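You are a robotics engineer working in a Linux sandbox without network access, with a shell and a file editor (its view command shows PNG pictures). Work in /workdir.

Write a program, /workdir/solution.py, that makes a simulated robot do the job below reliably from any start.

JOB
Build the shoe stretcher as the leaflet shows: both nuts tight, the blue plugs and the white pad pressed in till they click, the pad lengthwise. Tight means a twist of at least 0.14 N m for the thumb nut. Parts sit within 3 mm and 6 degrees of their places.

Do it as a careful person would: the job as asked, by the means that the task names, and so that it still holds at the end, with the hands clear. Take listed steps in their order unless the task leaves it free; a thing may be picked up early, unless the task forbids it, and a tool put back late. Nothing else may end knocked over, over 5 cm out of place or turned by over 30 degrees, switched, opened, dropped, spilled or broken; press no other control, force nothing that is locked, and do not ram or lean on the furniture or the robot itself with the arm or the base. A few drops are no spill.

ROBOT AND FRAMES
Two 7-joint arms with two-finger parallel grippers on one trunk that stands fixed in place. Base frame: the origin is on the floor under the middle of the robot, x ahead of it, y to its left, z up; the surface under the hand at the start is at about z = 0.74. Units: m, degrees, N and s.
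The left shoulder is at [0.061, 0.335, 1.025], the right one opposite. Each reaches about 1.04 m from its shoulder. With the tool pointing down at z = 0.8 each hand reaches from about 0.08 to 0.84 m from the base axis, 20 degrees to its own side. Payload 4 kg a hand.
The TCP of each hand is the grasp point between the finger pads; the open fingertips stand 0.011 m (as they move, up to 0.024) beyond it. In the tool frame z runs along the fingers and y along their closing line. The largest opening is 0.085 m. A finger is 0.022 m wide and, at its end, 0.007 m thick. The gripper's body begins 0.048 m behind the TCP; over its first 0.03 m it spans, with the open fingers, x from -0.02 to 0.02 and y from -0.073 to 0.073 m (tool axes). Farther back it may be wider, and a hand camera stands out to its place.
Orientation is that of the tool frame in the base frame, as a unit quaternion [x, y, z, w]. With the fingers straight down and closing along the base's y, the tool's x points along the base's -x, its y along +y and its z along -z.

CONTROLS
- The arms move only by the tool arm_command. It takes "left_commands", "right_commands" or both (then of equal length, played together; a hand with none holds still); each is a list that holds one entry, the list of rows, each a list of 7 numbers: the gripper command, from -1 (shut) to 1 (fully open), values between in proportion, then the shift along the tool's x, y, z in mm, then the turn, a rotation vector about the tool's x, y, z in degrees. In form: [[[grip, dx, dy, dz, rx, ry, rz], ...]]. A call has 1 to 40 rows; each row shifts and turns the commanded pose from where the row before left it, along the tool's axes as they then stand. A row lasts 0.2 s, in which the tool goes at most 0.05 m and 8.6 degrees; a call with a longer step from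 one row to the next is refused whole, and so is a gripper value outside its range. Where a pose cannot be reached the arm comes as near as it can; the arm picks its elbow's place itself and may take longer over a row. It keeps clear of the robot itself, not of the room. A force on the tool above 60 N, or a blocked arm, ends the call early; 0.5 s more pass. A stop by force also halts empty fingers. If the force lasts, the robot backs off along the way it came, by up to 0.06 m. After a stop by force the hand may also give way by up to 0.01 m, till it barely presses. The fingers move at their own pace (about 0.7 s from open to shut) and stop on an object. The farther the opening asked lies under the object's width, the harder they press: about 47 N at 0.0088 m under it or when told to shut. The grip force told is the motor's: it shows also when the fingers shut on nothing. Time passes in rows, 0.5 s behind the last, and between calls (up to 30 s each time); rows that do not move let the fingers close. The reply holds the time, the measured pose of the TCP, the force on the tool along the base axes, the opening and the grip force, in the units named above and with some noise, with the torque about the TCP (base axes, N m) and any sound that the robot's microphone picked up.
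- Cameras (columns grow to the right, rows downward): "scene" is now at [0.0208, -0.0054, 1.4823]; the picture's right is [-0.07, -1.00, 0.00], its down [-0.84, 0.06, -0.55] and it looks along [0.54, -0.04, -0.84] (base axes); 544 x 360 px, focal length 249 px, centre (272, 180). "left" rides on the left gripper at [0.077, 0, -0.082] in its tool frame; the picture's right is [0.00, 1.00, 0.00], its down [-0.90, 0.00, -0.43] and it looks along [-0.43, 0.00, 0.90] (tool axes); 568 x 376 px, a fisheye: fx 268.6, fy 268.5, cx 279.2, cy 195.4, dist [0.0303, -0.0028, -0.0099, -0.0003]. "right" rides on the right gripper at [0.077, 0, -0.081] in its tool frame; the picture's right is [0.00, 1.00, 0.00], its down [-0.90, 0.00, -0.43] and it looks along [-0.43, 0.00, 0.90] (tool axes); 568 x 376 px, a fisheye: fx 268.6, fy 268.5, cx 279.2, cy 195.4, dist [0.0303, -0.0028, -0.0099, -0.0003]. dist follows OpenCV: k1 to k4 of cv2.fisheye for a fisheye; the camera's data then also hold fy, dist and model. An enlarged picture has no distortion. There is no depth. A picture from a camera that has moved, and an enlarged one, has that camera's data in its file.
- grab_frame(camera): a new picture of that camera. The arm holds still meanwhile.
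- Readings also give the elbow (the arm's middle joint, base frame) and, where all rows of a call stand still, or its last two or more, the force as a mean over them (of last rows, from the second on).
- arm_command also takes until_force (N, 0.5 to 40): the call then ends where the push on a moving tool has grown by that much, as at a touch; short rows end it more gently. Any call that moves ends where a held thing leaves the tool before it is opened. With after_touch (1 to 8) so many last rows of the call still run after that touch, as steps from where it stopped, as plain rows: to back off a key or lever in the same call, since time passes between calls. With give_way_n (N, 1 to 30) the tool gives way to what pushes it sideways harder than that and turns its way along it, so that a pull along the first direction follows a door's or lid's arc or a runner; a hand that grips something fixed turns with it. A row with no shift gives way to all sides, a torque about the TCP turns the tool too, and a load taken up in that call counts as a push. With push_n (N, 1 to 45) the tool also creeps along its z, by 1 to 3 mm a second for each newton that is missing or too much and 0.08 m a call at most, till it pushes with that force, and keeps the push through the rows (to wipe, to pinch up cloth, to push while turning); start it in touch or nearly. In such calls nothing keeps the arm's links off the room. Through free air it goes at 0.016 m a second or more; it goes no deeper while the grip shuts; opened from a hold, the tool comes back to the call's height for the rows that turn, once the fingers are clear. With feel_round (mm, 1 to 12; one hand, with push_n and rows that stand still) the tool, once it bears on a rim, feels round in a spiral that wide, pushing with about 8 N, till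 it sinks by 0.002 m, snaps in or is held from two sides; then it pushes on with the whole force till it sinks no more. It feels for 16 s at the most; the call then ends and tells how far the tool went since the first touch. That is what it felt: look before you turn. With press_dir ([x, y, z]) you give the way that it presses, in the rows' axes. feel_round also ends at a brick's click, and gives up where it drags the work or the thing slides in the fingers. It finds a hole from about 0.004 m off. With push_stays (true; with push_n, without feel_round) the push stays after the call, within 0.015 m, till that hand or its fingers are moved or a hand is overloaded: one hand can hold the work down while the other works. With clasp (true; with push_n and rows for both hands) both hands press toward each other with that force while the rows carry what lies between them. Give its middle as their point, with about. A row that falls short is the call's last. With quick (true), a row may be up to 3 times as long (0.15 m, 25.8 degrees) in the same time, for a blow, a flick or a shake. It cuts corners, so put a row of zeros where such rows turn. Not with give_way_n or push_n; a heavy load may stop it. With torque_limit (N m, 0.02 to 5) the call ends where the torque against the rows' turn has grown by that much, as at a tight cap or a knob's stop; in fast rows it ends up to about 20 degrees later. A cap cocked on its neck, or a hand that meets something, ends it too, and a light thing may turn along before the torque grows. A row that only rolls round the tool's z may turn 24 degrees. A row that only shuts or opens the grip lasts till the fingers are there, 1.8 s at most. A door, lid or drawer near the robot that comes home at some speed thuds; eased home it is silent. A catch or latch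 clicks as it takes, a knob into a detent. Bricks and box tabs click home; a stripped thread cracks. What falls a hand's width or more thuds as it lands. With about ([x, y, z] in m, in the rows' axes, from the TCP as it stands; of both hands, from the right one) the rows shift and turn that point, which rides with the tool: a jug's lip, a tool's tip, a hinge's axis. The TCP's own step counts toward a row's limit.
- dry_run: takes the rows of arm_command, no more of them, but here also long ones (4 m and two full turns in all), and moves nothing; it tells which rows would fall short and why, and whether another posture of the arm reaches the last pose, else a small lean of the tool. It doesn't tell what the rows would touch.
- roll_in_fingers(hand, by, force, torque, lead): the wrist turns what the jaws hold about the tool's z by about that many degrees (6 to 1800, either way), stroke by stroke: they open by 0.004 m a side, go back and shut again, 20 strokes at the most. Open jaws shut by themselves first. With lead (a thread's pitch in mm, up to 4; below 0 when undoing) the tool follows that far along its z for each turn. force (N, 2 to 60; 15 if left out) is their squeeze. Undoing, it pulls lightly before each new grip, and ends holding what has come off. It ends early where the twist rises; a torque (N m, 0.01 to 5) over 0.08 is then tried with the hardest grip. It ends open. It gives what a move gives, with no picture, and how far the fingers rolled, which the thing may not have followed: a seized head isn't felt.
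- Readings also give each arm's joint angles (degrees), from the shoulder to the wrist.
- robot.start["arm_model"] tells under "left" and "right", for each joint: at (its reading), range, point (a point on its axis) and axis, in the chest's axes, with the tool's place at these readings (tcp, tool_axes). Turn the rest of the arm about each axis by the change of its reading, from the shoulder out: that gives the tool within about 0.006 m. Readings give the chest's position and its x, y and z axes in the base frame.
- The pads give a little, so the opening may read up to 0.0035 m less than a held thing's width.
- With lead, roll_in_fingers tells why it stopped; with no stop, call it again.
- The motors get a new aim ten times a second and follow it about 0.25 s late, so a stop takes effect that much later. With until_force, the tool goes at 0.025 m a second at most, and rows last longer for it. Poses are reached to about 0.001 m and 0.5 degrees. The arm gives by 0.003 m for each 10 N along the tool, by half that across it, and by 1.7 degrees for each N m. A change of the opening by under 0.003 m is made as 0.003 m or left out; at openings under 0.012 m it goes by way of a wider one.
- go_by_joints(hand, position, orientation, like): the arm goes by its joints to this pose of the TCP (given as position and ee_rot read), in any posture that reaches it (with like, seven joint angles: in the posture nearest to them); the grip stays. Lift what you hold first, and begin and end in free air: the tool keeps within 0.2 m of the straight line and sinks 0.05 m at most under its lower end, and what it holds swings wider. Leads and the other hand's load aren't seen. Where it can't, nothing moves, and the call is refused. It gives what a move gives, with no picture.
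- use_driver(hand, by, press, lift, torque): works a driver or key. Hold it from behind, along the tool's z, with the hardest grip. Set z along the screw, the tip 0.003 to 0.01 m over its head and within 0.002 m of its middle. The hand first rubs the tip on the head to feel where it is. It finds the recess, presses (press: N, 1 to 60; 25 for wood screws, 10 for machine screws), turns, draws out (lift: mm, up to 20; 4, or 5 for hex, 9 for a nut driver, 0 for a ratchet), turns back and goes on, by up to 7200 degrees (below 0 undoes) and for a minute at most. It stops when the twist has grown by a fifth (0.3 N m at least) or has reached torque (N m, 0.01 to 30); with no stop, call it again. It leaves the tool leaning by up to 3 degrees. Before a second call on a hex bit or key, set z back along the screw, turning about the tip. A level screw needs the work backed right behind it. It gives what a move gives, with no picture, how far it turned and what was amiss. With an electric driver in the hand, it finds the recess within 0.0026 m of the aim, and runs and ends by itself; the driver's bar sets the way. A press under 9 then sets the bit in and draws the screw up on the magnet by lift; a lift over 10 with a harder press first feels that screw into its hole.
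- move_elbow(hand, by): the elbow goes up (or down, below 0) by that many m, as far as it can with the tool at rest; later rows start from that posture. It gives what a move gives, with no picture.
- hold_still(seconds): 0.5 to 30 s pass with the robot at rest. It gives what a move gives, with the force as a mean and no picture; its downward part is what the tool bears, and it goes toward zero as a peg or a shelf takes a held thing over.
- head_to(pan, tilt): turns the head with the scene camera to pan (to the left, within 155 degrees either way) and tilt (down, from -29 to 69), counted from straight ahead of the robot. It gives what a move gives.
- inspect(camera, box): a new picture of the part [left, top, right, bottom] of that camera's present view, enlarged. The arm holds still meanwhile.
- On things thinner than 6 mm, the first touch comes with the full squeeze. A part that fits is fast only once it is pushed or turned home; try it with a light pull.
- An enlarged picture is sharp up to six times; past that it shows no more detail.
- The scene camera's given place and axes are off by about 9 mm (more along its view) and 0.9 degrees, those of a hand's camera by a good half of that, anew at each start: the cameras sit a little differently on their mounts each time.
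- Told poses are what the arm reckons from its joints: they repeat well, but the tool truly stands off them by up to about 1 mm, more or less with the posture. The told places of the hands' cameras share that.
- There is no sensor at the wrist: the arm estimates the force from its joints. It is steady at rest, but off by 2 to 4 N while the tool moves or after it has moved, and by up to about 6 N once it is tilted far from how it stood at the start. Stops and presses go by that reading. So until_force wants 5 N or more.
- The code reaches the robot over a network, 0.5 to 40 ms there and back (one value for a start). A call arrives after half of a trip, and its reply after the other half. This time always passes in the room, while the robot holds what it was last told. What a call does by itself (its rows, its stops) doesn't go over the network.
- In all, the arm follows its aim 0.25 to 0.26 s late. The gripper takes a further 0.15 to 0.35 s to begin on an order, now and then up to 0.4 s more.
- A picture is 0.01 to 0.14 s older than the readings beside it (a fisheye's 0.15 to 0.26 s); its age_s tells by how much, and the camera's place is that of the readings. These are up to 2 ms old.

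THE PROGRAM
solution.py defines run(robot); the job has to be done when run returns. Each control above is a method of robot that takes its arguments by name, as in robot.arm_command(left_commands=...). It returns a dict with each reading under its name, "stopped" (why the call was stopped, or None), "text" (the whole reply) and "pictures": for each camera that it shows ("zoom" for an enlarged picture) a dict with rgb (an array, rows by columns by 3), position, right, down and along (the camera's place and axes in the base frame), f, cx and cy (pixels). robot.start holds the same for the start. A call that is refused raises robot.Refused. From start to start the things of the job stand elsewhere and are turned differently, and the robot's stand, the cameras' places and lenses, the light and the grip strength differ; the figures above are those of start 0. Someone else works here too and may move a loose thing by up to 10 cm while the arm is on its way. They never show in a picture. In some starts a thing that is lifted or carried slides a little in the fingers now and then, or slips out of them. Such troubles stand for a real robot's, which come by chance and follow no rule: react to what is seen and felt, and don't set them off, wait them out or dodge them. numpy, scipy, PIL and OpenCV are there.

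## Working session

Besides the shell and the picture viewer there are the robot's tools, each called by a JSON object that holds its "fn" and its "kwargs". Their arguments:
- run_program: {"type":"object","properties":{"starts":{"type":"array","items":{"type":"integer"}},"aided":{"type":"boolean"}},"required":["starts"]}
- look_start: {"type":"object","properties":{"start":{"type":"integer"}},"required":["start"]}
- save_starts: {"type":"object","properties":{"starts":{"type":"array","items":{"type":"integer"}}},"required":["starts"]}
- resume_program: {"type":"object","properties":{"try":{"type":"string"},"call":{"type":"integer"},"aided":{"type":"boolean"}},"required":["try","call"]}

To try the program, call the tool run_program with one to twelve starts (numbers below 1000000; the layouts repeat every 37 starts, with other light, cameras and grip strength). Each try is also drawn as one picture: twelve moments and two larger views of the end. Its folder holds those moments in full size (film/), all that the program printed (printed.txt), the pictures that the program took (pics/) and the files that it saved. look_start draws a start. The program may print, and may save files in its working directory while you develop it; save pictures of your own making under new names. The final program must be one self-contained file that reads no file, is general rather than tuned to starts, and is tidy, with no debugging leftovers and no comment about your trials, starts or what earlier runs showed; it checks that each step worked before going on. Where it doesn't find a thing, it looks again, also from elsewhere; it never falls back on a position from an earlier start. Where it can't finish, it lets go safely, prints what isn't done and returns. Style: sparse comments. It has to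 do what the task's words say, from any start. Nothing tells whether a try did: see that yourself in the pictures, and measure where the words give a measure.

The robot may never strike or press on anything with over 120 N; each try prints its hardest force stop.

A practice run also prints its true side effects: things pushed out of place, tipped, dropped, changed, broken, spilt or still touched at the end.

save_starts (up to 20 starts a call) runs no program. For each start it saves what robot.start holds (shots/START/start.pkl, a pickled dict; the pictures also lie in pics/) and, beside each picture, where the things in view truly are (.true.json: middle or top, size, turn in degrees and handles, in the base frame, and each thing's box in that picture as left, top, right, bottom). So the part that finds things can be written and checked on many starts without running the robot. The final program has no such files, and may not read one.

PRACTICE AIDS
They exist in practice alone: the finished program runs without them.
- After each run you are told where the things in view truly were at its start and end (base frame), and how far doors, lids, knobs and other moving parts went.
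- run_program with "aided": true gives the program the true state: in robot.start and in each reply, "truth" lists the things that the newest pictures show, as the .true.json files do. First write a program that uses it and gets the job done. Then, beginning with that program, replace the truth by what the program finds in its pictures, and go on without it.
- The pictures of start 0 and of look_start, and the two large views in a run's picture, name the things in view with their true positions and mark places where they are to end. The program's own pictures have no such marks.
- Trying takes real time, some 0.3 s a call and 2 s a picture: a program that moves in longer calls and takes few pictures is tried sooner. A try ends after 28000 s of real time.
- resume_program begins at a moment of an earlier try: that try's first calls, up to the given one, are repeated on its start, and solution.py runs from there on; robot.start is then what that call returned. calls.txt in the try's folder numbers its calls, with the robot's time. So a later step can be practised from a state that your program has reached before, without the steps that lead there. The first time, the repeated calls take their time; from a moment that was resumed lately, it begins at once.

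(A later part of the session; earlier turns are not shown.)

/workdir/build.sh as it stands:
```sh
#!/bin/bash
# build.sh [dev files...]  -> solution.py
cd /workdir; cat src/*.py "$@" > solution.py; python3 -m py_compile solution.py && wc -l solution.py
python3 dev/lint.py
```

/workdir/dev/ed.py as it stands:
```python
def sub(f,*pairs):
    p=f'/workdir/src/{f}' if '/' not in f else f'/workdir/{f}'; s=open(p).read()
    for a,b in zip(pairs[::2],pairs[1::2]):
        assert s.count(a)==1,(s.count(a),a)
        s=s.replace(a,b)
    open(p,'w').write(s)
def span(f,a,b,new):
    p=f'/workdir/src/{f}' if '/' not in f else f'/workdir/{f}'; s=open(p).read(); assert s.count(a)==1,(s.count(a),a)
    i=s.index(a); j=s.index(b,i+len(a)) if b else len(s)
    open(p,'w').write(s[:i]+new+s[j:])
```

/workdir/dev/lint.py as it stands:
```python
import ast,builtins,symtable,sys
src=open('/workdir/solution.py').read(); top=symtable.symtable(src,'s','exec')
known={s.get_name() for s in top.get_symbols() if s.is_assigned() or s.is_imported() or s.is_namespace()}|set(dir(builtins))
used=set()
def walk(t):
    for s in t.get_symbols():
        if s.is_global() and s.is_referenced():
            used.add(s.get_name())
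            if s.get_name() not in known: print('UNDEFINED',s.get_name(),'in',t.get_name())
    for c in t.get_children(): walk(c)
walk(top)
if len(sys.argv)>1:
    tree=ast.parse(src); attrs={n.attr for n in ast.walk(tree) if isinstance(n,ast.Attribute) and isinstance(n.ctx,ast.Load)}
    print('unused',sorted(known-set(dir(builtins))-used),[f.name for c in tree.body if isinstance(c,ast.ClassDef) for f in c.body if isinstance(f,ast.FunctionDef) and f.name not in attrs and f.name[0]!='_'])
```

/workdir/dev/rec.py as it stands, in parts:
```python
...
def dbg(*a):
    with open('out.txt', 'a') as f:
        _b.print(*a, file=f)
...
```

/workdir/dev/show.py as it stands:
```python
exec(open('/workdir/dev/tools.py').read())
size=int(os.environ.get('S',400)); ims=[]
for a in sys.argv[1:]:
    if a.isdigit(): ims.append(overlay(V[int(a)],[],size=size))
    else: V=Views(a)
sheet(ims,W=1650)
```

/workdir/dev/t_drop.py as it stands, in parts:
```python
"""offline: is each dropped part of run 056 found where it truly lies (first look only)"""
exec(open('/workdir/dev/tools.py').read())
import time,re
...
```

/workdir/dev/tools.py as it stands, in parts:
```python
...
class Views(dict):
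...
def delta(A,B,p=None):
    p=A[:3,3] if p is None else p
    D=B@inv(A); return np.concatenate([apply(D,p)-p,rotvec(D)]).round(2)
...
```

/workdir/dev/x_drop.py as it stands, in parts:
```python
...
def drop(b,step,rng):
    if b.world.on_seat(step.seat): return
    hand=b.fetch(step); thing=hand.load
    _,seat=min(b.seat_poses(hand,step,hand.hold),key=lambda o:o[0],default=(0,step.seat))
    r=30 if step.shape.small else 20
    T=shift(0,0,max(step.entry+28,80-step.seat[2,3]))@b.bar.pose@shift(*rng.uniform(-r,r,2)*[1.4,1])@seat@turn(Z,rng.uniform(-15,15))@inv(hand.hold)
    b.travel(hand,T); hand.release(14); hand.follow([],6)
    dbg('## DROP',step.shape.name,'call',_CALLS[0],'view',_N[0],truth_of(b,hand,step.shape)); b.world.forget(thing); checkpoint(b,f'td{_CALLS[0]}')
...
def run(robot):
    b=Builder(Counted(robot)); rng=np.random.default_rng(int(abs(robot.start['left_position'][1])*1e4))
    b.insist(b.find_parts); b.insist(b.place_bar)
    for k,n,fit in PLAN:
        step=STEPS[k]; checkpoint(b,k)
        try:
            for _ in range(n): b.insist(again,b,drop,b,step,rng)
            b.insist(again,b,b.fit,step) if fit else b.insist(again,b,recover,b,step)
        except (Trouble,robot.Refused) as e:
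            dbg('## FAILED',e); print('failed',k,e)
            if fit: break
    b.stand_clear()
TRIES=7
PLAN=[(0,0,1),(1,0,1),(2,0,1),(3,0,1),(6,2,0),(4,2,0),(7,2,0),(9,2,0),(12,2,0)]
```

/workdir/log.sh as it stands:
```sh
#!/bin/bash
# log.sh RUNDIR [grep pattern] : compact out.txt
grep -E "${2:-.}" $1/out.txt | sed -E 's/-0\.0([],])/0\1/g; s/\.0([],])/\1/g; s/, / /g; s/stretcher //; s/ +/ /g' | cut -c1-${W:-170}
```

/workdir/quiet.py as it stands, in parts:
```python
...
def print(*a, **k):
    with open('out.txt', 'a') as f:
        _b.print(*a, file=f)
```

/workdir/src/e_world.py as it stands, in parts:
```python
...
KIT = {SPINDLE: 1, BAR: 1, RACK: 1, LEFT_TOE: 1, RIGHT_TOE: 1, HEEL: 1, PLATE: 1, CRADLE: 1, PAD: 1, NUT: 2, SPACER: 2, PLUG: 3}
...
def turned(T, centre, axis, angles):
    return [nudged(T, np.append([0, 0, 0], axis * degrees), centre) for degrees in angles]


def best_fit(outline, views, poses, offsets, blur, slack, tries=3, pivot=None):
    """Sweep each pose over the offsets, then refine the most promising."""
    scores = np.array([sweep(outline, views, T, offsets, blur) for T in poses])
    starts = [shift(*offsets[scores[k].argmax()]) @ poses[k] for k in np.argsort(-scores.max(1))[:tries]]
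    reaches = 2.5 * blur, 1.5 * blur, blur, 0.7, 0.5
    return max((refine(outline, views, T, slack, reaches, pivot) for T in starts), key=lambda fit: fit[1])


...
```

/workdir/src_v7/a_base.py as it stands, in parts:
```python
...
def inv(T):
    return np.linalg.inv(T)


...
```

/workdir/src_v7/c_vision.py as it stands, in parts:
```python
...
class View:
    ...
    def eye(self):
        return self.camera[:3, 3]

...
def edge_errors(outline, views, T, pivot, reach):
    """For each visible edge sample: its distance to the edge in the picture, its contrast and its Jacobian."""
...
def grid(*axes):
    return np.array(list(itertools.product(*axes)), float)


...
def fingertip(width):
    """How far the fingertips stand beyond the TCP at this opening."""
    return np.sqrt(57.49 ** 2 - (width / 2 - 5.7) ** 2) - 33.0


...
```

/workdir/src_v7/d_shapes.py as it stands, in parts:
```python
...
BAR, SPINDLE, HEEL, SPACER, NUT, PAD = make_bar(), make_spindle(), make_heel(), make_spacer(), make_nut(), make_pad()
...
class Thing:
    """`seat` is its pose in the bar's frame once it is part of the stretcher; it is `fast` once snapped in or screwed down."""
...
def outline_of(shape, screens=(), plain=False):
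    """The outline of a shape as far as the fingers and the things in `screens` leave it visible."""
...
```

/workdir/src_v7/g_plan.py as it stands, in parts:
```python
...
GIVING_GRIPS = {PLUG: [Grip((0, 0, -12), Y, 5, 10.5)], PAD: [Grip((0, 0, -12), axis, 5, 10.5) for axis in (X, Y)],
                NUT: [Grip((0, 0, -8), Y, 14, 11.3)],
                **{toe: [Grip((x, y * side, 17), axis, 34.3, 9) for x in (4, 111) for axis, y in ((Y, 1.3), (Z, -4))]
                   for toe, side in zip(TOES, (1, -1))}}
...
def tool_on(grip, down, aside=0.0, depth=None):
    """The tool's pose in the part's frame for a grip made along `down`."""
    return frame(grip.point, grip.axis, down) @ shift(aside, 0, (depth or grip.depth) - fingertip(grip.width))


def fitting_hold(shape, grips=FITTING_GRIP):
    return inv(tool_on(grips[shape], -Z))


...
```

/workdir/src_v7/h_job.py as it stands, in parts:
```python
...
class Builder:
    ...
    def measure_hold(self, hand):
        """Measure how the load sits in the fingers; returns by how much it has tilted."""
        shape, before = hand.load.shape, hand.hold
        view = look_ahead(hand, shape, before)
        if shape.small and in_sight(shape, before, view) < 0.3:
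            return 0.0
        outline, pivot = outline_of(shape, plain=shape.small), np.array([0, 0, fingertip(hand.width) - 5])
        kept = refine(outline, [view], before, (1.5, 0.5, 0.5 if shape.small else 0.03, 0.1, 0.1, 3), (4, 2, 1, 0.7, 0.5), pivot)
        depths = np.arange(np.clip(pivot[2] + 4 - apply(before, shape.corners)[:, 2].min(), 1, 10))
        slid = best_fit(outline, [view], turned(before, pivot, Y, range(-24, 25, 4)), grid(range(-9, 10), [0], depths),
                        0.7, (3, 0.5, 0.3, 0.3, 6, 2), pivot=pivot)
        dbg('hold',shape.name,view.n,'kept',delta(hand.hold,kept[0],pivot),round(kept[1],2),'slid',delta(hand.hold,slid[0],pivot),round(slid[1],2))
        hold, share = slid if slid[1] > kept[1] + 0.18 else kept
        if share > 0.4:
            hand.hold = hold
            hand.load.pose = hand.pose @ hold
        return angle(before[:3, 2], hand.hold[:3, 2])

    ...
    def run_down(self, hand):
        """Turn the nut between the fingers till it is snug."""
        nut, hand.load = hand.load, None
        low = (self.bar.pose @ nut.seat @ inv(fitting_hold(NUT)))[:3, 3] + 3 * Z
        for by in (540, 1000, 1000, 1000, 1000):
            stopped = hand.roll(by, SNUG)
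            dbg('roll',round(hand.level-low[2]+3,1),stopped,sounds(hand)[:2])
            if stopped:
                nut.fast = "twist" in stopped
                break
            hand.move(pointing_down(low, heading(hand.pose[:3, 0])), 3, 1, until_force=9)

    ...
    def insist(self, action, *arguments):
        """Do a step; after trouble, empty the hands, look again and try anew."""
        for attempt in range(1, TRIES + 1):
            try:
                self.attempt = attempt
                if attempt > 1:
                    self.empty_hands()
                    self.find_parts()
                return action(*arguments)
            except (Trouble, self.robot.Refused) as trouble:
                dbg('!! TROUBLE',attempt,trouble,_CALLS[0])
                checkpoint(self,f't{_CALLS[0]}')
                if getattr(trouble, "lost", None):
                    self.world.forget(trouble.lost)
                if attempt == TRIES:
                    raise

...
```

{"fn": "run_program", "kwargs": {"starts": [65,66,67,39,44,50,58,70]}}

```text
start 65: the program ran to its end; ended at 1445 s after 486 calls; force stops 0; side effects: none; picture: runs/057_start65/film.png
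truly, at the start (base frame, m): stretcher bar middle [0.803, 0.086, 0.771], turned -91.0 degrees; stretcher spindle middle [0.616, -0.049, 0.76], turned -90.0 degrees; left toe half middle [0.664, -0.356, 0.757], turned -86.0 degrees; right toe half middle [0.578, -0.375, 0.757], turned -71.0 degrees; heel block middle [0.371, 0.173, 0.763], turned 7.0 degrees; link plate middle [0.7, 0.067, 0.742], turned -31.0 degrees; spacer ring middle [0.498, 0.386, 0.744], turned -81.0 degrees; spacer ring middle [0.561, -0.053, 0.744], turned -20.0 degrees; thumb nut middle [0.438, 0.042, 0.746], turned -59.0 degrees; thumb nut middle [0.716, 0.277, 0.746], turned -118.0 degrees; pressure plug middle [0.655, -0.484, 0.748], turned 134.0 degrees; pressure plug middle [0.498, -0.531, 0.748], turned 46.0 degrees; pressure plug middle [0.552, -0.108, 0.748], turned -102.0 degrees; instep pad middle [0.718, -0.188, 0.752], turned -40.0 degrees
truly, at the end (base frame, m): stretcher bar middle [0.38, -0.119, 0.771], turned -95.0 degrees; stretcher spindle middle [0.381, -0.104, 0.755], turned -95.0 degrees; left toe half middle [0.399, -0.252, 0.761], turned -93.0 degrees; right toe half middle [0.342, -0.247, 0.761], turned -95.0 degrees; heel block middle [0.386, -0.042, 0.767], turned -95.0 degrees; link plate middle [0.376, -0.184, 0.788], turned 85.0 degrees; spacer ring middle [0.351, -0.182, 0.782], turned 123.0 degrees; spacer ring middle [0.399, -0.185, 0.782], turned -116.0 degrees; thumb nut middle [0.351, -0.182, 0.797], turned 157.0 degrees; thumb nut middle [0.399, -0.186, 0.797], turned 81.0 degrees; pressure plug middle [0.392, -0.289, 0.78], turned 95.0 degrees; pressure plug middle [0.345, -0.29, 0.78], turned 49.0 degrees; pressure plug middle [0.402, -0.252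, 0.78], turned 66.0 degrees; instep pad middle [0.343, -0.245, 0.781], turned -97.0 degrees
The shoe stretcher is built.

start 66: the program ran to its end; ended at 1602 s after 535 calls; force stops 0; side effects: none; picture: runs/057_start66/film.png
truly, at the start (base frame, m): stretcher bar middle [0.819, -0.078, 0.771], turned 95.0 degrees; stretcher spindle middle [0.616, 0.15, 0.76], turned -90.0 degrees; left toe half middle [0.712, -0.063, 0.757], turned -84.0 degrees; right toe half middle [0.61, -0.16, 0.757], turned -85.0 degrees; heel block middle [0.677, 0.538, 0.763], turned 178.0 degrees; link plate middle [0.594, 0.447, 0.742], turned -24.0 degrees; spacer ring middle [0.706, 0.274, 0.744], turned 21.0 degrees; spacer ring middle [0.708, 0.34, 0.744], turned 102.0 degrees; thumb nut middle [0.744, 0.182, 0.746], turned -152.0 degrees; thumb nut middle [0.664, 0.241, 0.746], turned 39.0 degrees; pressure plug middle [0.587, -0.292, 0.748], turned -36.0 degrees; pressure plug middle [0.46, -0.157, 0.748], turned 138.0 degrees; pressure plug middle [0.49, 0.018, 0.748], turned 62.0 degrees; instep pad middle [0.522, -0.112, 0.752], turned 15.0 degrees
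truly, at the end (base frame, m): stretcher bar middle [0.363, -0.077, 0.771], turned 86.0 degrees; stretcher spindle middle [0.362, -0.092, 0.755], turned 86.0 degrees; left toe half middle [0.344, 0.055, 0.761], turned 86.0 degrees; right toe half middle [0.398, 0.051, 0.761], turned 87.0 degrees; heel block middle [0.358, -0.156, 0.767], turned 88.0 degrees; link plate middle [0.367, -0.013, 0.788], turned -94.0 degrees; spacer ring middle [0.391, -0.014, 0.782], turned 76.0 degrees; spacer ring middle [0.343, -0.011, 0.782], turned 139.0 degrees; thumb nut middle [0.391, -0.014, 0.797], turned -142.0 degrees; thumb nut middle [0.343, -0.011, 0.797], turned 77.0 degrees; pressure plug middle [0.394, 0.094, 0.78], turned -109.0 degrees; pressure plug middle [0.352, 0.093, 0.78], turned 31.0 degrees; pressure plug middle [0.342, 0.055, 0.78], turned 30.0 degrees; instep pad middle [0.398, 0.049, 0.781], turned -93.0 degrees
The shoe stretcher is built.

start 67: the program ran to its end; ended at 1389 s after 484 calls; force stops 0; side effects: none; picture: runs/057_start67/film.png
truly, at the start (base frame, m): stretcher bar middle [0.394, 0.128, 0.771], turned -162.0 degrees; stretcher spindle middle [0.616, 0.101, 0.76], turned -90.0 degrees; left toe half middle [0.689, -0.173, 0.757], turned -79.0 degrees; right toe half middle [0.581, -0.191, 0.757], turned -60.0 degrees; heel block middle [0.795, 0.36, 0.763], turned -97.0 degrees; link plate middle [0.677, 0.258, 0.742], turned -2.0 degrees; spacer ring middle [0.606, 0.474, 0.744], turned -140.0 degrees; spacer ring middle [0.463, 0.379, 0.744], turned 175.0 degrees; thumb nut middle [0.459, 0.327, 0.746], turned 37.0 degrees; thumb nut middle [0.577, 0.595, 0.746], turned -18.0 degrees; pressure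 plug middle [0.75, -0.327, 0.748], turned -110.0 degrees; pressure plug middle [0.668, -0.454, 0.748], turned 141.0 degrees; pressure plug middle [0.568, -0.443, 0.748], turned -77.0 degrees; instep pad middle [0.409, -0.218, 0.752], turned 90.0 degrees
truly, at the end (base frame, m): stretcher bar middle [0.389, 0.097, 0.771], turned -94.0 degrees; stretcher spindle middle [0.39, 0.111, 0.755], turned -94.0 degrees; left toe half middle [0.408, -0.036, 0.761], turned -93.0 degrees; right toe half middle [0.352, -0.032, 0.761], turned -94.0 degrees; heel block middle [0.395, 0.174, 0.767], turned -94.0 degrees; link plate middle [0.385, 0.032, 0.788], turned 86.0 degrees; spacer ring middle [0.36, 0.034, 0.782], turned 68.0 degrees; spacer ring middle [0.408, 0.031, 0.782], turned 51.0 degrees; thumb nut middle [0.36, 0.034, 0.797], turned 156.0 degrees; thumb nut middle [0.408, 0.03, 0.797], turned 171.0 degrees; pressure plug middle [0.355, -0.074, 0.78], turned 49.0 degrees; pressure plug middle [0.401, -0.073, 0.78], turned 73.0 degrees; pressure plug middle [0.411, -0.036, 0.78], turned 73.0 degrees; instep pad middle [0.352, -0.03, 0.781], turned 84.0 degrees
The shoe stretcher is built.

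start 39: the program ran to its end; ended at 1420 s after 491 calls; force stops 0; side effects: none; picture: runs/057_start39/film.png
truly, at the start (base frame, m): stretcher bar middle [0.46, 0.119, 0.771], turned -39.0 degrees; stretcher spindle middle [0.666, 0.05, 0.76], turned -90.0 degrees; left toe half middle [0.796, -0.205, 0.757], turned -94.0 degrees; right toe half middle [0.653, -0.268, 0.757], turned -90.0 degrees; heel block middle [0.827, 0.31, 0.763], turned -41.0 degrees; link plate middle [0.648, 0.287, 0.742], turned -25.0 degrees; spacer ring middle [0.724, 0.119, 0.744], turned 170.0 degrees; spacer ring middle [0.519, 0.374, 0.744], turned 177.0 degrees; thumb nut middle [0.722, 0.075, 0.746], turned -50.0 degrees; thumb nut middle [0.819, 0.211, 0.746], turned -39.0 degrees; pressure plug middle [0.59, -0.519, 0.748], turned 123.0 degrees; pressure plug middle [0.378, -0.189, 0.748], turned 102.0 degrees; pressure plug middle [0.42, -0.332, 0.748], turned 86.0 degrees; instep pad middle [0.574, -0.287, 0.752], turned -140.0 degrees
truly, at the end (base frame, m): stretcher bar middle [0.48, 0.134, 0.771], turned -92.0 degrees; stretcher spindle middle [0.48, 0.148, 0.755], turned -92.0 degrees; left toe half middle [0.503, 0.002, 0.761], turned -92.0 degrees; right toe half middle [0.446, 0.004, 0.761], turned -93.0 degrees; heel block middle [0.483, 0.213, 0.767], turned -92.0 degrees; link plate middle [0.478, 0.069, 0.788], turned 88.0 degrees; spacer ring middle [0.454, 0.07, 0.782], turned -41.0 degrees; spacer ring middle [0.501, 0.068, 0.782], turned 35.0 degrees; thumb nut middle [0.501, 0.068, 0.797], turned 145.0 degrees; thumb nut middle [0.453, 0.07, 0.797], turned 170.0 degrees; pressure plug middle [0.505, 0.002, 0.781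], turned 84.0 degrees; pressure plug middle [0.496, -0.036, 0.78], turned 48.0 degrees; pressure plug middle [0.45, -0.038, 0.78], turned 69.0 degrees; instep pad middle [0.447, 0.006, 0.781], turned 86.0 degrees
The shoe stretcher is built.

start 44: the program ran to its end; ended at 1541 s after 556 calls; force stops 0; side effects: none; picture: runs/057_start44/film.png
truly, at the start (base frame, m): stretcher bar middle [0.454, 0.02, 0.771], turned 124.0 degrees; stretcher spindle middle [0.616, 0.0, 0.76], turned -90.0 degrees; left toe half middle [0.729, -0.331, 0.757], turned -72.0 degrees; right toe half middle [0.611, -0.296, 0.757], turned -98.0 degrees; heel block middle [0.524, 0.275, 0.763], turned -11.0 degrees; link plate middle [0.773, 0.237, 0.742], turned -21.0 degrees; spacer ring middle [0.851, 0.256, 0.744], turned 57.0 degrees; spacer ring middle [0.773, 0.34, 0.744], turned 102.0 degrees; thumb nut middle [0.654, 0.438, 0.746], turned -31.0 degrees; thumb nut middle [0.687, 0.007, 0.746], turned 33.0 degrees; pressure plug middle [0.459, -0.333, 0.748], turned -166.0 degrees; pressure plug middle [0.398, -0.277, 0.748], turned -59.0 degrees; pressure plug middle [0.432, -0.504, 0.748], turned -111.0 degrees; instep pad middle [0.719, -0.107, 0.752], turned -166.0 degrees
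truly, at the end (base frame, m): stretcher bar middle [0.464, -0.023, 0.771], turned 86.0 degrees; stretcher spindle middle [0.463, -0.039, 0.755], turned 86.0 degrees; left toe half middle [0.445, 0.109, 0.761], turned 86.0 degrees; right toe half middle [0.501, 0.106, 0.761], turned 85.0 degrees; heel block middle [0.46, -0.101, 0.767], turned 89.0 degrees; link plate middle [0.469, 0.041, 0.788], turned -94.0 degrees; spacer ring middle [0.492, 0.041, 0.782], turned 108.0 degrees; spacer ring middle [0.445, 0.043, 0.782], turned 167.0 degrees; thumb nut middle [0.444, 0.044, 0.797], turned -36.0 degrees; thumb nut middle [0.492, 0.041, 0.797], turned 57.0 degrees; pressure plug middle [0.453, 0.147, 0.78], turned -57.0 degrees; pressure plug middle [0.497, 0.149, 0.78], turned -37.0 degrees; pressure plug middle [0.442, 0.11, 0.78], turned -110.0 degrees; instep pad middle [0.5, 0.104, 0.781], turned -94.0 degrees
The shoe stretcher is built.

start 50: the program ran to its end; ended at 1421 s after 475 calls; force stops 0; side effects: none; picture: runs/057_start50/film.png
truly, at the start (base frame, m): stretcher bar middle [0.516, 0.035, 0.771], turned 88.0 degrees; stretcher spindle middle [0.616, 0.15, 0.76], turned -90.0 degrees; left toe half middle [0.659, -0.178, 0.757], turned -102.0 degrees; right toe half middle [0.527, -0.209, 0.757], turned -126.0 degrees; heel block middle [0.813, 0.324, 0.763], turned -65.0 degrees; link plate middle [0.628, 0.444, 0.742], turned 28.0 degrees; spacer ring middle [0.748, 0.326, 0.744], turned -150.0 degrees; spacer ring middle [0.657, 0.652, 0.744], turned 169.0 degrees; thumb nut middle [0.707, 0.17, 0.746], turned -104.0 degrees; thumb nut middle [0.349, 0.217, 0.746], turned 43.0 degrees; pressure plug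 middle [0.733, -0.283, 0.748], turned 28.0 degrees; pressure plug middle [0.308, -0.051, 0.748], turned -100.0 degrees; pressure plug middle [0.534, -0.378, 0.748], turned -167.0 degrees; instep pad middle [0.79, -0.243, 0.752], turned -145.0 degrees; leaflet middle [0.88, 0.02, 0.873], turned -100.0 degrees
truly, at the end (base frame, m): stretcher bar middle [0.429, -0.027, 0.771], turned 76.0 degrees; stretcher spindle middle [0.426, -0.041, 0.755], turned 76.0 degrees; left toe half middle [0.433, 0.106, 0.761], turned 77.0 degrees; right toe half middle [0.488, 0.093, 0.761], turned 76.0 degrees; heel block middle [0.411, -0.103, 0.767], turned 78.0 degrees; link plate middle [0.445, 0.036, 0.788], turned 76.0 degrees; spacer ring middle [0.468, 0.03, 0.782], turned 166.0 degrees; spacer ring middle [0.421, 0.041, 0.782], turned 99.0 degrees; thumb nut middle [0.468, 0.03, 0.797], turned 119.0 degrees; thumb nut middle [0.422, 0.042, 0.797], turned 68.0 degrees; pressure plug middle [0.492, 0.136, 0.78], turned -120.0 degrees; pressure plug middle [0.448, 0.142, 0.78], turned -139.0 degrees; pressure plug middle [0.431, 0.107, 0.78], turned -123.0 degrees; instep pad middle [0.487, 0.091, 0.781], turned -104.0 degrees
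The shoe stretcher is built.

start 58: the program ran to its end; ended at 1300 s after 442 calls; force stops 0; side effects: none; picture: runs/057_start58/film.png
truly, at the start (base frame, m): stretcher bar middle [0.436, 0.065, 0.771], turned -83.0 degrees; stretcher spindle middle [0.616, 0.0, 0.76], turned -90.0 degrees; left toe half middle [0.739, -0.308, 0.757], turned -57.0 degrees; right toe half middle [0.619, -0.359, 0.757], turned -89.0 degrees; heel block middle [0.567, 0.374, 0.763], turned -9.0 degrees; link plate middle [0.553, 0.157, 0.742], turned 32.0 degrees; spacer ring middle [0.687, 0.146, 0.744], turned -179.0 degrees; spacer ring middle [0.808, 0.266, 0.744], turned 147.0 degrees; thumb nut middle [0.622, 0.23, 0.746], turned -152.0 degrees; thumb nut middle [0.722, 0.211, 0.746], turned -40.0 degrees; pressure plug middle [0.414, -0.225, 0.748], turned -111.0 degrees; pressure plug middle [0.734, -0.46, 0.748], turned 169.0 degrees; pressure plug middle [0.413, -0.343, 0.748], turned -173.0 degrees; instep pad middle [0.742, -0.064, 0.752], turned -117.0 degrees
truly, at the end (base frame, m): stretcher bar middle [0.434, 0.062, 0.771], turned -83.0 degrees; stretcher spindle middle [0.432, 0.077, 0.755], turned -83.0 degrees; left toe half middle [0.478, -0.064, 0.761], turned -82.0 degrees; right toe half middle [0.424, -0.072, 0.761], turned -83.0 degrees; heel block middle [0.424, 0.14, 0.767], turned -83.0 degrees; link plate middle [0.442, -0.003, 0.788], turned -82.0 degrees; spacer ring middle [0.466, 0.001, 0.782], turned 74.0 degrees; spacer ring middle [0.419, -0.006, 0.782], turned 43.0 degrees; thumb nut middle [0.466, 0.0, 0.797], turned 46.0 degrees; thumb nut middle [0.418, -0.006, 0.797], turned 2.0 degrees; pressure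 plug middle [0.48, -0.064, 0.78], turned 46.0 degrees; pressure plug middle [0.436, -0.113, 0.781], turned 108.0 degrees; pressure plug middle [0.477, -0.103, 0.78], turned 80.0 degrees; instep pad middle [0.424, -0.07, 0.781], turned 97.0 degrees
The shoe stretcher is built.

start 70: the program ran to its end; ended at 1327 s after 450 calls; force stops 0; side effects: none; picture: runs/057_start70/film.png
truly, at the start (base frame, m): stretcher bar middle [0.51, -0.021, 0.771], turned 84.0 degrees; stretcher spindle middle [0.616, 0.05, 0.76], turned -90.0 degrees; left toe half middle [0.708, -0.285, 0.757], turned -100.0 degrees; right toe half middle [0.56, -0.262, 0.757], turned -59.0 degrees; heel block middle [0.695, -0.02, 0.763], turned 98.0 degrees; link plate middle [0.591, 0.307, 0.742], turned -19.0 degrees; spacer ring middle [0.7, 0.072, 0.744], turned -56.0 degrees; spacer ring middle [0.779, 0.335, 0.744], turned -62.0 degrees; thumb nut middle [0.47, 0.395, 0.746], turned -173.0 degrees; thumb nut middle [0.71, 0.181, 0.746], turned 34.0 degrees; pressure plug middle [0.641, -0.533, 0.748], turned -122.0 degrees; pressure plug middle [0.785, -0.147, 0.748], turned 27.0 degrees; instep pad middle [0.691, -0.526, 0.752], turned -109.0 degrees
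truly, at the end (base frame, m): stretcher bar middle [0.404, -0.021, 0.771], turned 87.0 degrees; stretcher spindle middle [0.404, -0.036, 0.755], turned 87.0 degrees; left toe half middle [0.384, 0.112, 0.761], turned 88.0 degrees; right toe half middle [0.44, 0.109, 0.761], turned 86.0 degrees; heel block middle [0.401, -0.098, 0.767], turned 88.0 degrees; link plate middle [0.408, 0.044, 0.788], turned -94.0 degrees; spacer ring middle [0.384, 0.046, 0.782], turned 16.0 degrees; spacer ring middle [0.432, 0.043, 0.782], turned -36.0 degrees; thumb nut middle [0.384, 0.046, 0.797], turned -160.0 degrees; thumb nut middle [0.432, 0.043, 0.797], turned -85.0 degrees; pressure plug middle [0.381, 0.112, 0.78], turned -123.0 degrees; pressure plug middle [0.39, 0.15, 0.78], turned -113.0 degrees; pressure plug middle [0.437, 0.151, 0.78], turned -168.0 degrees; instep pad middle [0.44, 0.107, 0.781], turned -94.0 degrees
The shoe stretcher is built.
```

```bash
cd /workdir; for d in runs/057_start*; do echo "=== $d"; W=130 ./log.sh $d 'TROUBLE' | sed 's/!! TROUBLE//; s/ the / /g' | head -12; done
```

```text
=== runs/057_start39
 1 heel block is not where it was 79
 1 left toe half is not where it was 118
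=== runs/057_start44
=== runs/057_start50
 1 fingers missed thumb nut 229
=== runs/057_start58
=== runs/057_start65
=== runs/057_start66
 1 bar slipped out of fingers 38
 1 thumb nut does not get tight 279
 1 thumb nut slipped out of fingers 310
 1 pressure plug is not where it was 353
 2 pressure plug slipped out of fingers 373
=== runs/057_start67
=== runs/057_start70
```

```bash
cd /workdir; W=170 ./log.sh runs/057_start66 | grep -B12 -A16 "does not get tight" | grep -v "travel\|thought\|confirm"; echo; W=150 ./log.sh runs/057_start50 | grep -B5 -A12 "missed" | grep -v travel; for d in runs/057_start*; do echo -n "$d aimed: "; grep -c aimed $d/out.txt; done
```

```text
 sinks 2.6 [-0.4 0.7 -0.5]
roll 5.6 the twist at the wrist rose to the torque asked for ['fingers rolled: 2.0' 'strokes: 2']
work 61 [-1.5 -0.1 0 0 0 1.1] 0.77
height 61 [-0.1 1.5 2.6 -0.2 0 0.1] 0.97 5.9 1.0
work 62 [-0.1 0 0 0 0 0] 0.76
steady [0.3 0.4 0.5] [-0.1 -0.1 -0.1] [-0.4 -0.2 0.4] 
tight False ['fingers rolled: 240.0' 'strokes: 3']
tight False ['fingers rolled: 240.0' 'strokes: 3']
tight False ['fingers rolled: 240.0' 'strokes: 3']
tight False ['fingers rolled: 240.0' 'strokes: 3']
tight False ['fingers rolled: 240.0' 'strokes: 3']
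!! TROUBLE 1 the thumb nut does not get tight 279
find_work 63 [-0.9 -0.1 0 0 0 -0.9] 0.9
searched; missing []
work 65 [-0.9 1 0 0 0 -0.1] 0.86
height 65 [-0.2 0.3 1 0 0 -0.1] 0.94 3.9 0.99
work 66 [0 -0.1 0 0 0 0] 0.84

 as thought 1.0
confirm thumb nut [53] [-0.5 -0.4 -0.1 0 0 0] 1.0
pick right thumb nut [348.3 216.85 745.99] lean 0.0 fit 14 [0.1 0.3 0 -0.3 0.2 -0.2] None
 grasp 0.0 21.5 32.0
!! TROUBLE 1 the fingers missed the thumb nut 229
find_work 54 [2.6 1.7 0.1 0 0 0] 0.9
 as thought 0.98
confirm pressure plug [54] [1.8 2.7 0 0 0 2.6] 0.98
 as thought 0.9
confirm thumb nut [56 57] [-0.2 0.2 0 0 0 0] 0.9
searched; missing []
runs/057_start39 aimed: 13
runs/057_start44 aimed: 24
runs/057_start50 aimed: 16
runs/057_start58 aimed: 15
runs/057_start65 aimed: 20
runs/057_start66 aimed: 13
runs/057_start67 aimed: 20
runs/057_start70 aimed: 15
```

```bash
cd /workdir && cat > /tmp/e.py <<'E'
exec(open('/workdir/dev/ed.py').read())
sub('h_job.py','''            if stopped:
                nut.fast''','''            if stopped and hand.level < low[2] + 1:
                nut.fast''')
E
python3 /tmp/e.py; cat runs/057_start*/out.txt runs/048_start*/out.txt | grep "^roll.*twist" | awk '{printf "%s ",$2}'; echo; for s in 44 65 67; do grep -E "^== check|^aimed" runs/057_start$s/out.txt | awk '/==/{printf " %s:",$3;next}{printf "."}'; echo; done; python3 dev/slips.py 2>&1 | tail -3 | cut -c1-200; for d in runs/04[268]_start* runs/05[267]_start*; do grep -B2 "slipped out" $d/out.txt | grep -v "^--" | awk '{printf "%s ", ($1=="!!"? $5"-"$6"\n" : $1)}'; done | sort | uniq -c | sort -rn | head -30
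```

```text
0.9 1.0 1.9 1.2 2.5 1.6 1.7 1.7 1.6 1.6 5.6 -0.2 1.5 1.3 0.9 0.5 1.8 1.0 1.0 1.8 1.7 1.5 2.3 1.1 2.9 2.1 1.0 0.7 1.9 1.5 1.6 0.7 
 survey: 0:. 1:. 2:. 3:.... 4:. 5:. 6:. 7:. 8:. 9:. 10:. 11:. 12:.........
 survey: 0:. 1:.. 2:. 3:. 4:. 5:. 6:... 7:..... 8:. 9:. 10:. 11:. 12:.
 survey: 0:. 1:. 2:. 3:. 4:. 5:..... 6:... 7:.. 8:. 9:. 10:. 11:. 12:.
      7  grasp >> pressure-plug
      6  grasp >> thumb-nut
      5  grasp >> heel-block
      4  grasp >> spacer-ring
      3  grasp >> stretcher-spindle
      3  grasp >> stretcher-bar
      2  travel >> pressure-plug
      2  grasp >> link-plate
      1 grasp >> spacer-ring
      1  pick grasp spacer-ring
      1  grasp >> right-toe
      1  grasp >> left-toe
      1  grasp >> instep-pad
      1  aimed >> stretcher-spindle
      1  aimed >> link-plate
      1  >> >> thumb-nut
      1  
```

```bash
cd /workdir && W=150 ./log.sh runs/057_start44 | sed -n '/checkpoint 11/,$p' | grep -E "^hold|^aimed|^work|^pass|press|^both" | sed 's/instep pad//; s/pressure plug//' | head -44
```

```text
confirm  [91] [0.6 0.7 0.1 0 0 -2.7] 1.0
pick right  [ 399.48 -277.04 747.99] lean 0.0 pass 14 [-0.3 -0.7 -0.4 0.1 -0.2 0.2] None
hold  92 kept [-0.3 0 -0.1 0 0 0.3] 0.98 slid [3.2 0.1 8.8 0 29.9 0] 0.97
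pass 93 [1.1 0.2 0.3 0 0 0] 1.0 [-0.2 0.4 -0.9] [-0.4 -0.9 -0.3]
both 15.5 5.0 [ 1.3 1. -3.3] [0 0.5 0.5 -0.1 0.1 0]
hold  94 kept [-0.3 0 0.4 0 0 -0.7] 0.96 slid [-1.6 -0.1 1.9 0 3 -0.2] 1.0
work 95 [1.7 1.1 0 0 0 -1.1] 0.96
aimed (0 0) [0. 0.]
 press 16 810.5 [-5. 0.9 15.9] []
 press 25 805.1 [-4.9 1.7 24.1] ['heard: snap']
work 96 [1.8 0.4 0 0 0 -0.9] 0.95
hold  98 kept [0.2 0 -0.3 0 0 0.3] 0.89 slid [3.7 -0.2 6.2 0 -28.1 -0.1] 0.8
pass 99 [0.4 1.1 0.5 0 0 0.4] 1.0 [-0. 1. -0.] [ 0. -1. 0.]
both 18.8 5.0 [-2.2 0.3 -3.3] [0.4 0.3 -0.1 0 0.3 0.1]
hold  100 kept [0.6 -0.4 0.2 0 0 -2.6] 0.71 slid [-2.1 0 4 0 -8.1 0.1] 1.0
work 101 [-0.1 -0.3 0 0 0 0.3] 0.93
aimed (0 0) [0. 0.]
 press 16 814.7 [-5. 3.5 16.1] []
aimed (1.3 0) [0. 0.]
 press 16 814.6 [-5. 2.9 15.9] []
aimed (-1.3 0) [0. 0.]
 press 16 814.0 [-3.2 3.6 15.8] []
hold  102 kept [-0.1 0 -0.1 0 0 -0.2] 0.94 slid [1.8 -0.2 3 -0.2 -20.1 -1.4] 0.91
work 103 [0.4 -0.5 0 0 0 -0.4] 0.87
aimed (0.7 1.2) [0. 0.]
 press 16 814.5 [-1.9 2.1 15.3] []
aimed (-0.7 -1.2) [0. 0.]
 press 16 814.4 [-3.9 4.5 15.6] []
aimed (-0.7 1.2) [0. 0.]
 press 16 814.3 [-3.7 3.9 15.3] []
hold  104 kept [-0.1 0 -0.1 0 0 -0.1] 0.94 slid [1.8 -0.2 3 -0.1 -20.1 -1] 0.94
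work 105 [0.7 -0.3 0 0 0 -0.2] 0.88
aimed (0.7 -1.2) [0. 0.]
 press 16 814.4 [-4. 3.6 15.8] []
aimed (2.6 0) [0. 0.]
 press 16 814.3 [-4.7 5.3 14.4] []
aimed (-2.6 0) [0. 0.]
 press 16 806.9 [-3.2 5. 14.9] []
 press 25 806.0 [-4.4 6. 23.1] ['heard: snap']
work 106 [0.8 -0.1 0 0 0 -0.7] 0.93
```

```bash
cd /workdir; for d in runs/04[68]_start* runs/05[27]_start*; do grep -A4 "^both 1[89]" $d/out.txt | grep -m1 "^hold instep" | sed -E "s/hold instep pad/${d#runs/}/; s/_start/_/; s/, / /g; s/ -?0\.0//g"; done; S=400 python3 dev/show.py runs/057_start44 99 100 102
```

```text
046_10 117 kept [-0.5 -0.1 0.7 0.2] 0.97 slid [-2.1 -0.1 5.0 -0.1 -19.6 -0.6] 1.0
046_3 82 kept [-0.1 0.3 -0.1] 0.97 slid [-1.9 0.1 3.9 6.3 0.4] 0.87
046_54 89 kept [-0.5 -0.1 0.8 -0.6] 1.0 slid [-2.2 -0.1 4.0 -9.6] 1.0
046_55 109 kept [0.3 0.5] 0.97 slid [-1.1 3.0 -6.5 -0.8] 0.97
046_6 110 kept [-0.2 0.5] 1.0 slid [-1.0 -0.1 1.9 -3.1 -0.2] 1.0
046_78 97 kept [-0.9 0.2 0.6] 1.0 slid [-0.8 1.0 0.1] 1.0
046_82 87 kept [0.0 0.1 -0.1] 1.0 slid [-1.1 1.9 -5.5 0.4] 1.0
046_9 84 kept [-0.1 -0.2 0.7] 1.0 slid [-1.2 2.1 -6.4 0.5] 1.0
048_0 105 kept [-0.5 0.3 -0.8] 1.0 slid [-0.9 1.0 -1.5 -0.8] 1.0
048_12 99 kept [-0.4 -0.1 0.5 0.2] 1.0 slid [-0.2 -0.1 1.9 0.1] 1.0
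048_14 83 kept [0.1 -0.1 -0.5] 0.97 slid [-0.9 0.1 2.0 -7.2] 1.0
048_15 96 kept [-0.2 0.1 0.4 -0.6] 1.0 slid [-1.1 2.0 -3.3 -0.4] 1.0
048_17 114 kept [-0.0 0.3 -0.7] 0.97 slid [-1.3 -0.1 3.0 -8.0 0.5] 1.0
048_19 102 kept [-0.3 0.6 -0.1] 1.0 slid [-1.7 0.1 3.0 -4.6 -0.2] 1.0
048_38 104 kept [-0.0 0.1 0.2 -0.2] 1.0 slid [0.1 0.1 0.1 0.3 -0.1] 1.0
048_53 143 kept [-0.3 0.2 -0.5] 1.0 slid [-0.8 -0.1 1.1 -1.8 -0.4] 1.0
052_28 93 kept [-1.0 -0.1 0.9] 1.0 slid [-2.0 2.0 -7.0 0.5] 1.0
052_30 114 kept [0.0 -0.1 0.5 -0.8] 1.0 slid [-1.9 0.3 4.7 -13.9 -0.8] 1.0
057_39 101 kept [-0.6 0.1 0.5 -0.6] 0.97 slid [-2.8 0.2 3.9 -8.4 0.1] 1.0
057_44 100 kept [0.6 -0.4 0.2 -2.6] 0.71 slid [-2.1 4.0 -8.1 0.1] 1.0
057_50 93 kept [-0.3 -0.1 0.3 0.3] 1.0 slid [-0.2 -0.1 0.9 0.5] 1.0
057_58 84 kept [-0.8 0.1 0.1] 1.0 slid [-0.8 0.1 0.1 -0.1] 1.0
057_65 84 kept [0.4 -0.7 0.1 -5.0] 0.56 slid [-4.9 -0.1 1.9 0.1 22.6 -0.4] 1.0
057_66 110 kept [-0.3 0.4 -0.1] 1.0 slid [-0.2 0.3 1.0 0.2 7.5 -2.1] 0.93
057_67 88 kept [-0.6 0.1 0.2 -1.2] 1.0 slid [-1.7 5.3 -29.3 -0.4] 1.0
057_70 88 kept [-0.3 0.1 0.3] 1.0 slid [-1.0 1.0 -2.4 -0.2] 1.0
```

View /workdir/v/a.png

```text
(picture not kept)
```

```bash
cd /workdir; W=150 ./log.sh runs/057_start65 | sed -n '/checkpoint 12/,$p' | grep -E "^hold|^aimed|^pass|press|^both|height" | sed 's/instep pad//'; cat > /tmp/t7.py <<'E'
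exec(open('/workdir/dev/tools.py').read())
import re
ims=[]
for d in sorted(glob.glob('runs/04[268]_start*')+glob.glob('runs/05[27]_start*')):
    V=None; prev=''
    for l in open(d+'/out.txt'):
        m=re.match(r'hold (.*) (\d+) kept (\[.*\]) (\S+) slid (\[.*\]) (\S+)',l)
        if l.startswith(('pick','both','aimed')): prev=l.split()[0]+(' fit' if ' fit ' in l else '')
        if not m or float(m[6])<=float(m[4])+0.18: continue
        sh=next(s for s in KIT if s.name==m[1])
        if not sh.small: continue
        out=[]
        if prev in ('both','pick fit'):
            V=V or Views(d); v=V[int(m[2])]; v.camera,v.tool=v.m['mount'],np.eye(4); H=fitting_hold(sh); pivot=np.array([0,0,fingertip(v.width)-5]); o=outline_of(sh,plain=True)
            for tilt in (-20,-10,0,10,20):
                T,s=best_fit(o,[v],turned(H,pivot,Y,[tilt]),grid(range(-9,10),[0],range(7)),0.7,(3,.5,2,.1,.1,2),pivot=pivot)
                e,c,_,_=edge_errors(o,[v],T,pivot,0.7); out.append((tilt,delta(H,T,pivot)[[0,2]].round(1).tolist(),round(s,2),round(float(np.sqrt(np.mean(e**2))),2)))
        print(d[5:],m[1][-5:],m[2],prev,m[4],m[5],m[6],str(out).replace('np.float64','').replace(',',''))
E
python3 /tmp/t7.py
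```

```text
hold  82 kept [-3.2 0.2 -0.2 0 0 0] 0.77 slid [-5.9 0.3 1.1 0 25.2 0] 0.97
pass 83 [4.3 1.4 0.4 0 0 -0.7] 0.72 [ 0. 1. -0.] [-0.3 -0.9 -0.3]
both 19.099999999999998 4.8 [-1.2 -1.1 4.9] [0.3 0.2 0.2 0.2 0.5 0.4]
hold  84 kept [0.4 -0.7 0.1 0 0 -5] 0.56 slid [-4.9 -0.1 1.9 0.1 22.6 -0.4] 1.0
aimed (0 0) [-1. -0.6]
 press 16 804.7 [-2.1 5.9 15.5] []
 press 25 804.6 [-4.3 9.5 23.8] []
 press 32 804.5 [-5. 9.5 30.4] []
 press 39 804.5 [-6.2 14.3 37.1] []
 press 45 804.5 [-5.3 13.4 44. ] []
height 86 [0 -0.4 0.8 0.2 -0.1 -1.5] 1.0 1.9 1.0
 press 25 809.9 [-5.1 6.8 24.8] []
 press 32 809.2 [-4.7 7. 32. ] ['heard: snap']
height 87 [0 0 0.3 0 0 -2.1] 1.0 2.1 0.93
042_start11  ring 47 pick 0.29 [-2.5, -0.1, 0.8, -0.0, -2.1, 0.0] 1.0 []
042_start6 plate 75 pick 0.66 [-6.9, -0.5, 7.5, 0.0, 28.9, 0.1] 0.95 []
046_start55 plate 64 pick fit 0.75 [-1.1, -0.1, 1.1, 0.0, 2.5, -0.0] 1.0 [(-20 [-3.4 5.1] (0.55) 0.35) (-10 [-1.1 -2.0] (0.69) 0.34) (0 [-2.4 3.8] (0.99) 0.23) (10 [-0.5 3.6] (0.57) 0.38) (20 [1.0 7.5] (0.46) 0.42)]
046_start9  ring 44 pick fit 0.34 [-3.2, -0.0, -0.4, -0.0, -0.0, -0.0] 0.95 [(-20 [-11.0 6.9] (0.48) 0.47) (-10 [-9.3 6.2] (0.82) 0.33) (0 [-3.4 -0.6] (0.97) 0.21) (10 [-2.9 -1.4] (0.58) 0.42) (20 [-8.1 7.2] (0.46) 0.45)]
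057_start44 p pad 100 both 0.71 [-2.1, -0.0, 4.0, 0.0, -8.1, 0.1] 1.0 [(-20 [-2.6 5.9] (0.88) 0.27) (-10 [-2.6 4.7] (0.94) 0.2) (0 [-0.8 1.6] (1.0) 0.13) (10 [-6.5 5.3] (0.63) 0.35) (20 [-3.6 0.2] (0.48) 0.31)]
057_start65 p pad 82 pick 0.77 [-5.9, 0.3, 1.1, -0.0, 25.2, 0.0] 0.97 []
057_start65 p pad 84 both 0.56 [-4.9, -0.1, 1.9, 0.1, 22.6, -0.4] 1.0 [(-20 [5.8 -2.5] (0.55) 0.38) (-10 [-9.9 6.6] (0.49) 0.48) (0 [-9.2 5.4] (0.44) 0.43) (10 [-7.4 3.4] (0.5) 0.44) (20 [-7.1 5.1] (0.97) 0.29)]
```

```bash
cd /workdir && cat > /tmp/e.py <<'E'
exec(open('/workdir/dev/ed.py').read())
span('h_job.py','''        slid = best_fit(outline, [view], turned(before''','''        if share > 0.4:
            hand.hold''','''        offsets = grid(range(-9, 10), [0], depths)
        slid = best_fit(outline, [view], turned(before, pivot, Y, range(-24, 25, 4)), offsets, 0.7, (3, 0.5, 0.3, 0.3, 6, 2), pivot=pivot)
        if shape.small:
            straight = best_fit(outline, [view], [before], offsets, 0.7, (3, 0.5, 2, 0.1, 0.1, 3), pivot=pivot)
            slid = straight if straight[1] > slid[1] - 0.08 else slid
        dbg('hold',shape.name,view.n,'kept',delta(hand.hold,kept[0],pivot),round(kept[1],2),'slid',delta(hand.hold,slid[0],pivot),round(slid[1],2))
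        hold, share = slid if slid[1] > kept[1] + 0.18 else kept
''')
E
python3 /tmp/e.py; W=170 ./log.sh runs/057_start65 | sed -n '/checkpoint 12/,$p' | grep -E "^pick|grasp|confirm" | head -3; S=400 python3 dev/show.py runs/057_start65 81 82 83 84
```

```text
confirm instep pad [81] [2.2 1.7 0.1 0 0 -0.5] 1.0
pick right instep pad [ 718.87 -188.06 751.78] lean 0.0 pass 14 [-0.1 -0.1 -0.1 -0.1 -0.1 -0.1] None
 grasp 5.3 5 36.5
```

View /workdir/v/a.png

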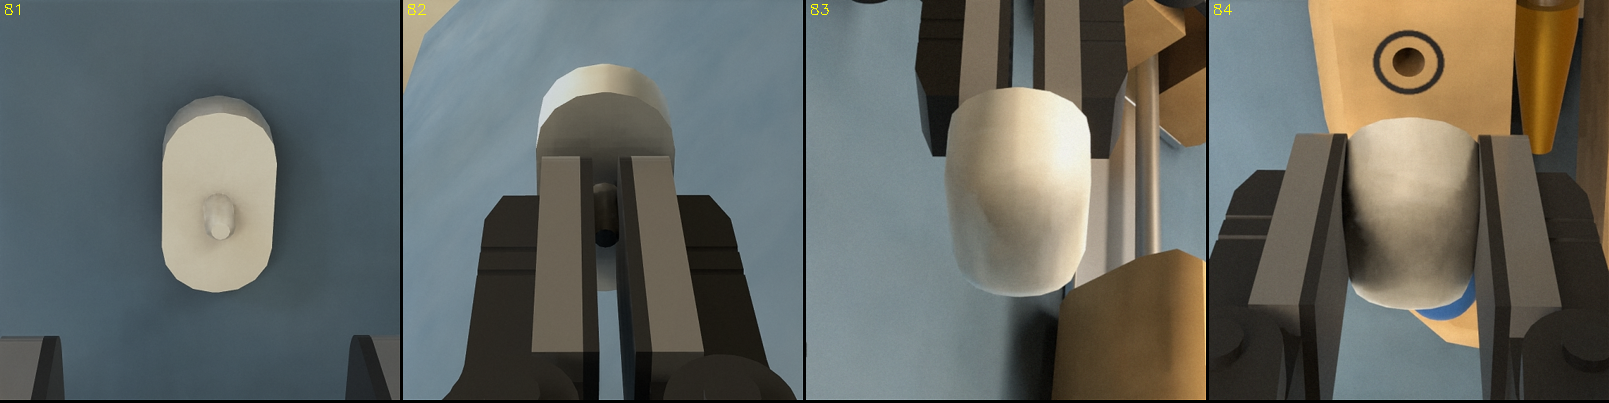

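```bash
cd /workdir && cat > /tmp/t8.py <<'E'
exec(open('/workdir/dev/tools.py').read())
import types
def dbg(*a): print(*a)
for d,n,hs in (('runs/057_start65',82,[inv(tool_on(GIVING_GRIPS[PAD][1],Z))]),('runs/057_start44',100,[fitting_hold(PAD)]),('runs/057_start65',84,[fitting_hold(PAD)])):
    v=Views(d)[n]; v.camera,v.tool=v.m['mount'],np.eye(4)
    look_ahead=lambda *a:v
    for H in hs:
        h=types.SimpleNamespace(load=Thing(PAD,np.eye(4)),hold=H,width=v.width,pose=np.eye(4)); print(Builder.measure_hold(None,h))
E
python3 /tmp/t8.py
python3 - <<'E'
s=open('/workdir/dev/x_drop.py').read()
s=s.replace("PLAN=[(0,0,1),(1,0,1),(2,0,1),(3,0,1),(6,2,0),(4,2,0),(7,2,0),(9,2,0),(12,2,0)]","").replace("for k,n,fit in PLAN:","ks={rng.integers(0,4),rng.integers(4,6),6,rng.integers(7,9),rng.integers(9,12),12}\n    for k,n,fit in [(k,int(k in ks),1) for k in range(13)]:").replace("TRIES=7","TRIES=12")
s=s.replace("r=30 if step.shape.small else 20","r=15").replace("max(step.entry+28,80-step.seat[2,3])","step.entry+28")
open('/workdir/dev/x_drop.py','w').write(s)
E
./build.sh dev/rec.py dev/x_drop.py
```

```text
hold instep pad 82 kept [-3.23  0.22 -0.25 -0.   -0.   -0.04] 0.77 slid [-6.03  0.28  1.14 -0.04 25.75  0.1 ] 0.9
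0.0010309881526471133
hold instep pad 100 kept [ 0.68 -0.4   0.15  0.    0.   -2.98] 0.71 slid [-0.83  0.01  1.61  0.   -0.    0.39] 1.0
0.00165084193941771
hold instep pad 84 kept [ 0.28 -0.69  0.06 -0.    0.   -4.77] 0.55 slid [-4.9  -0.07  1.9   0.09 22.75 -0.45] 1.0
22.751837762829656
2204 solution.py
```

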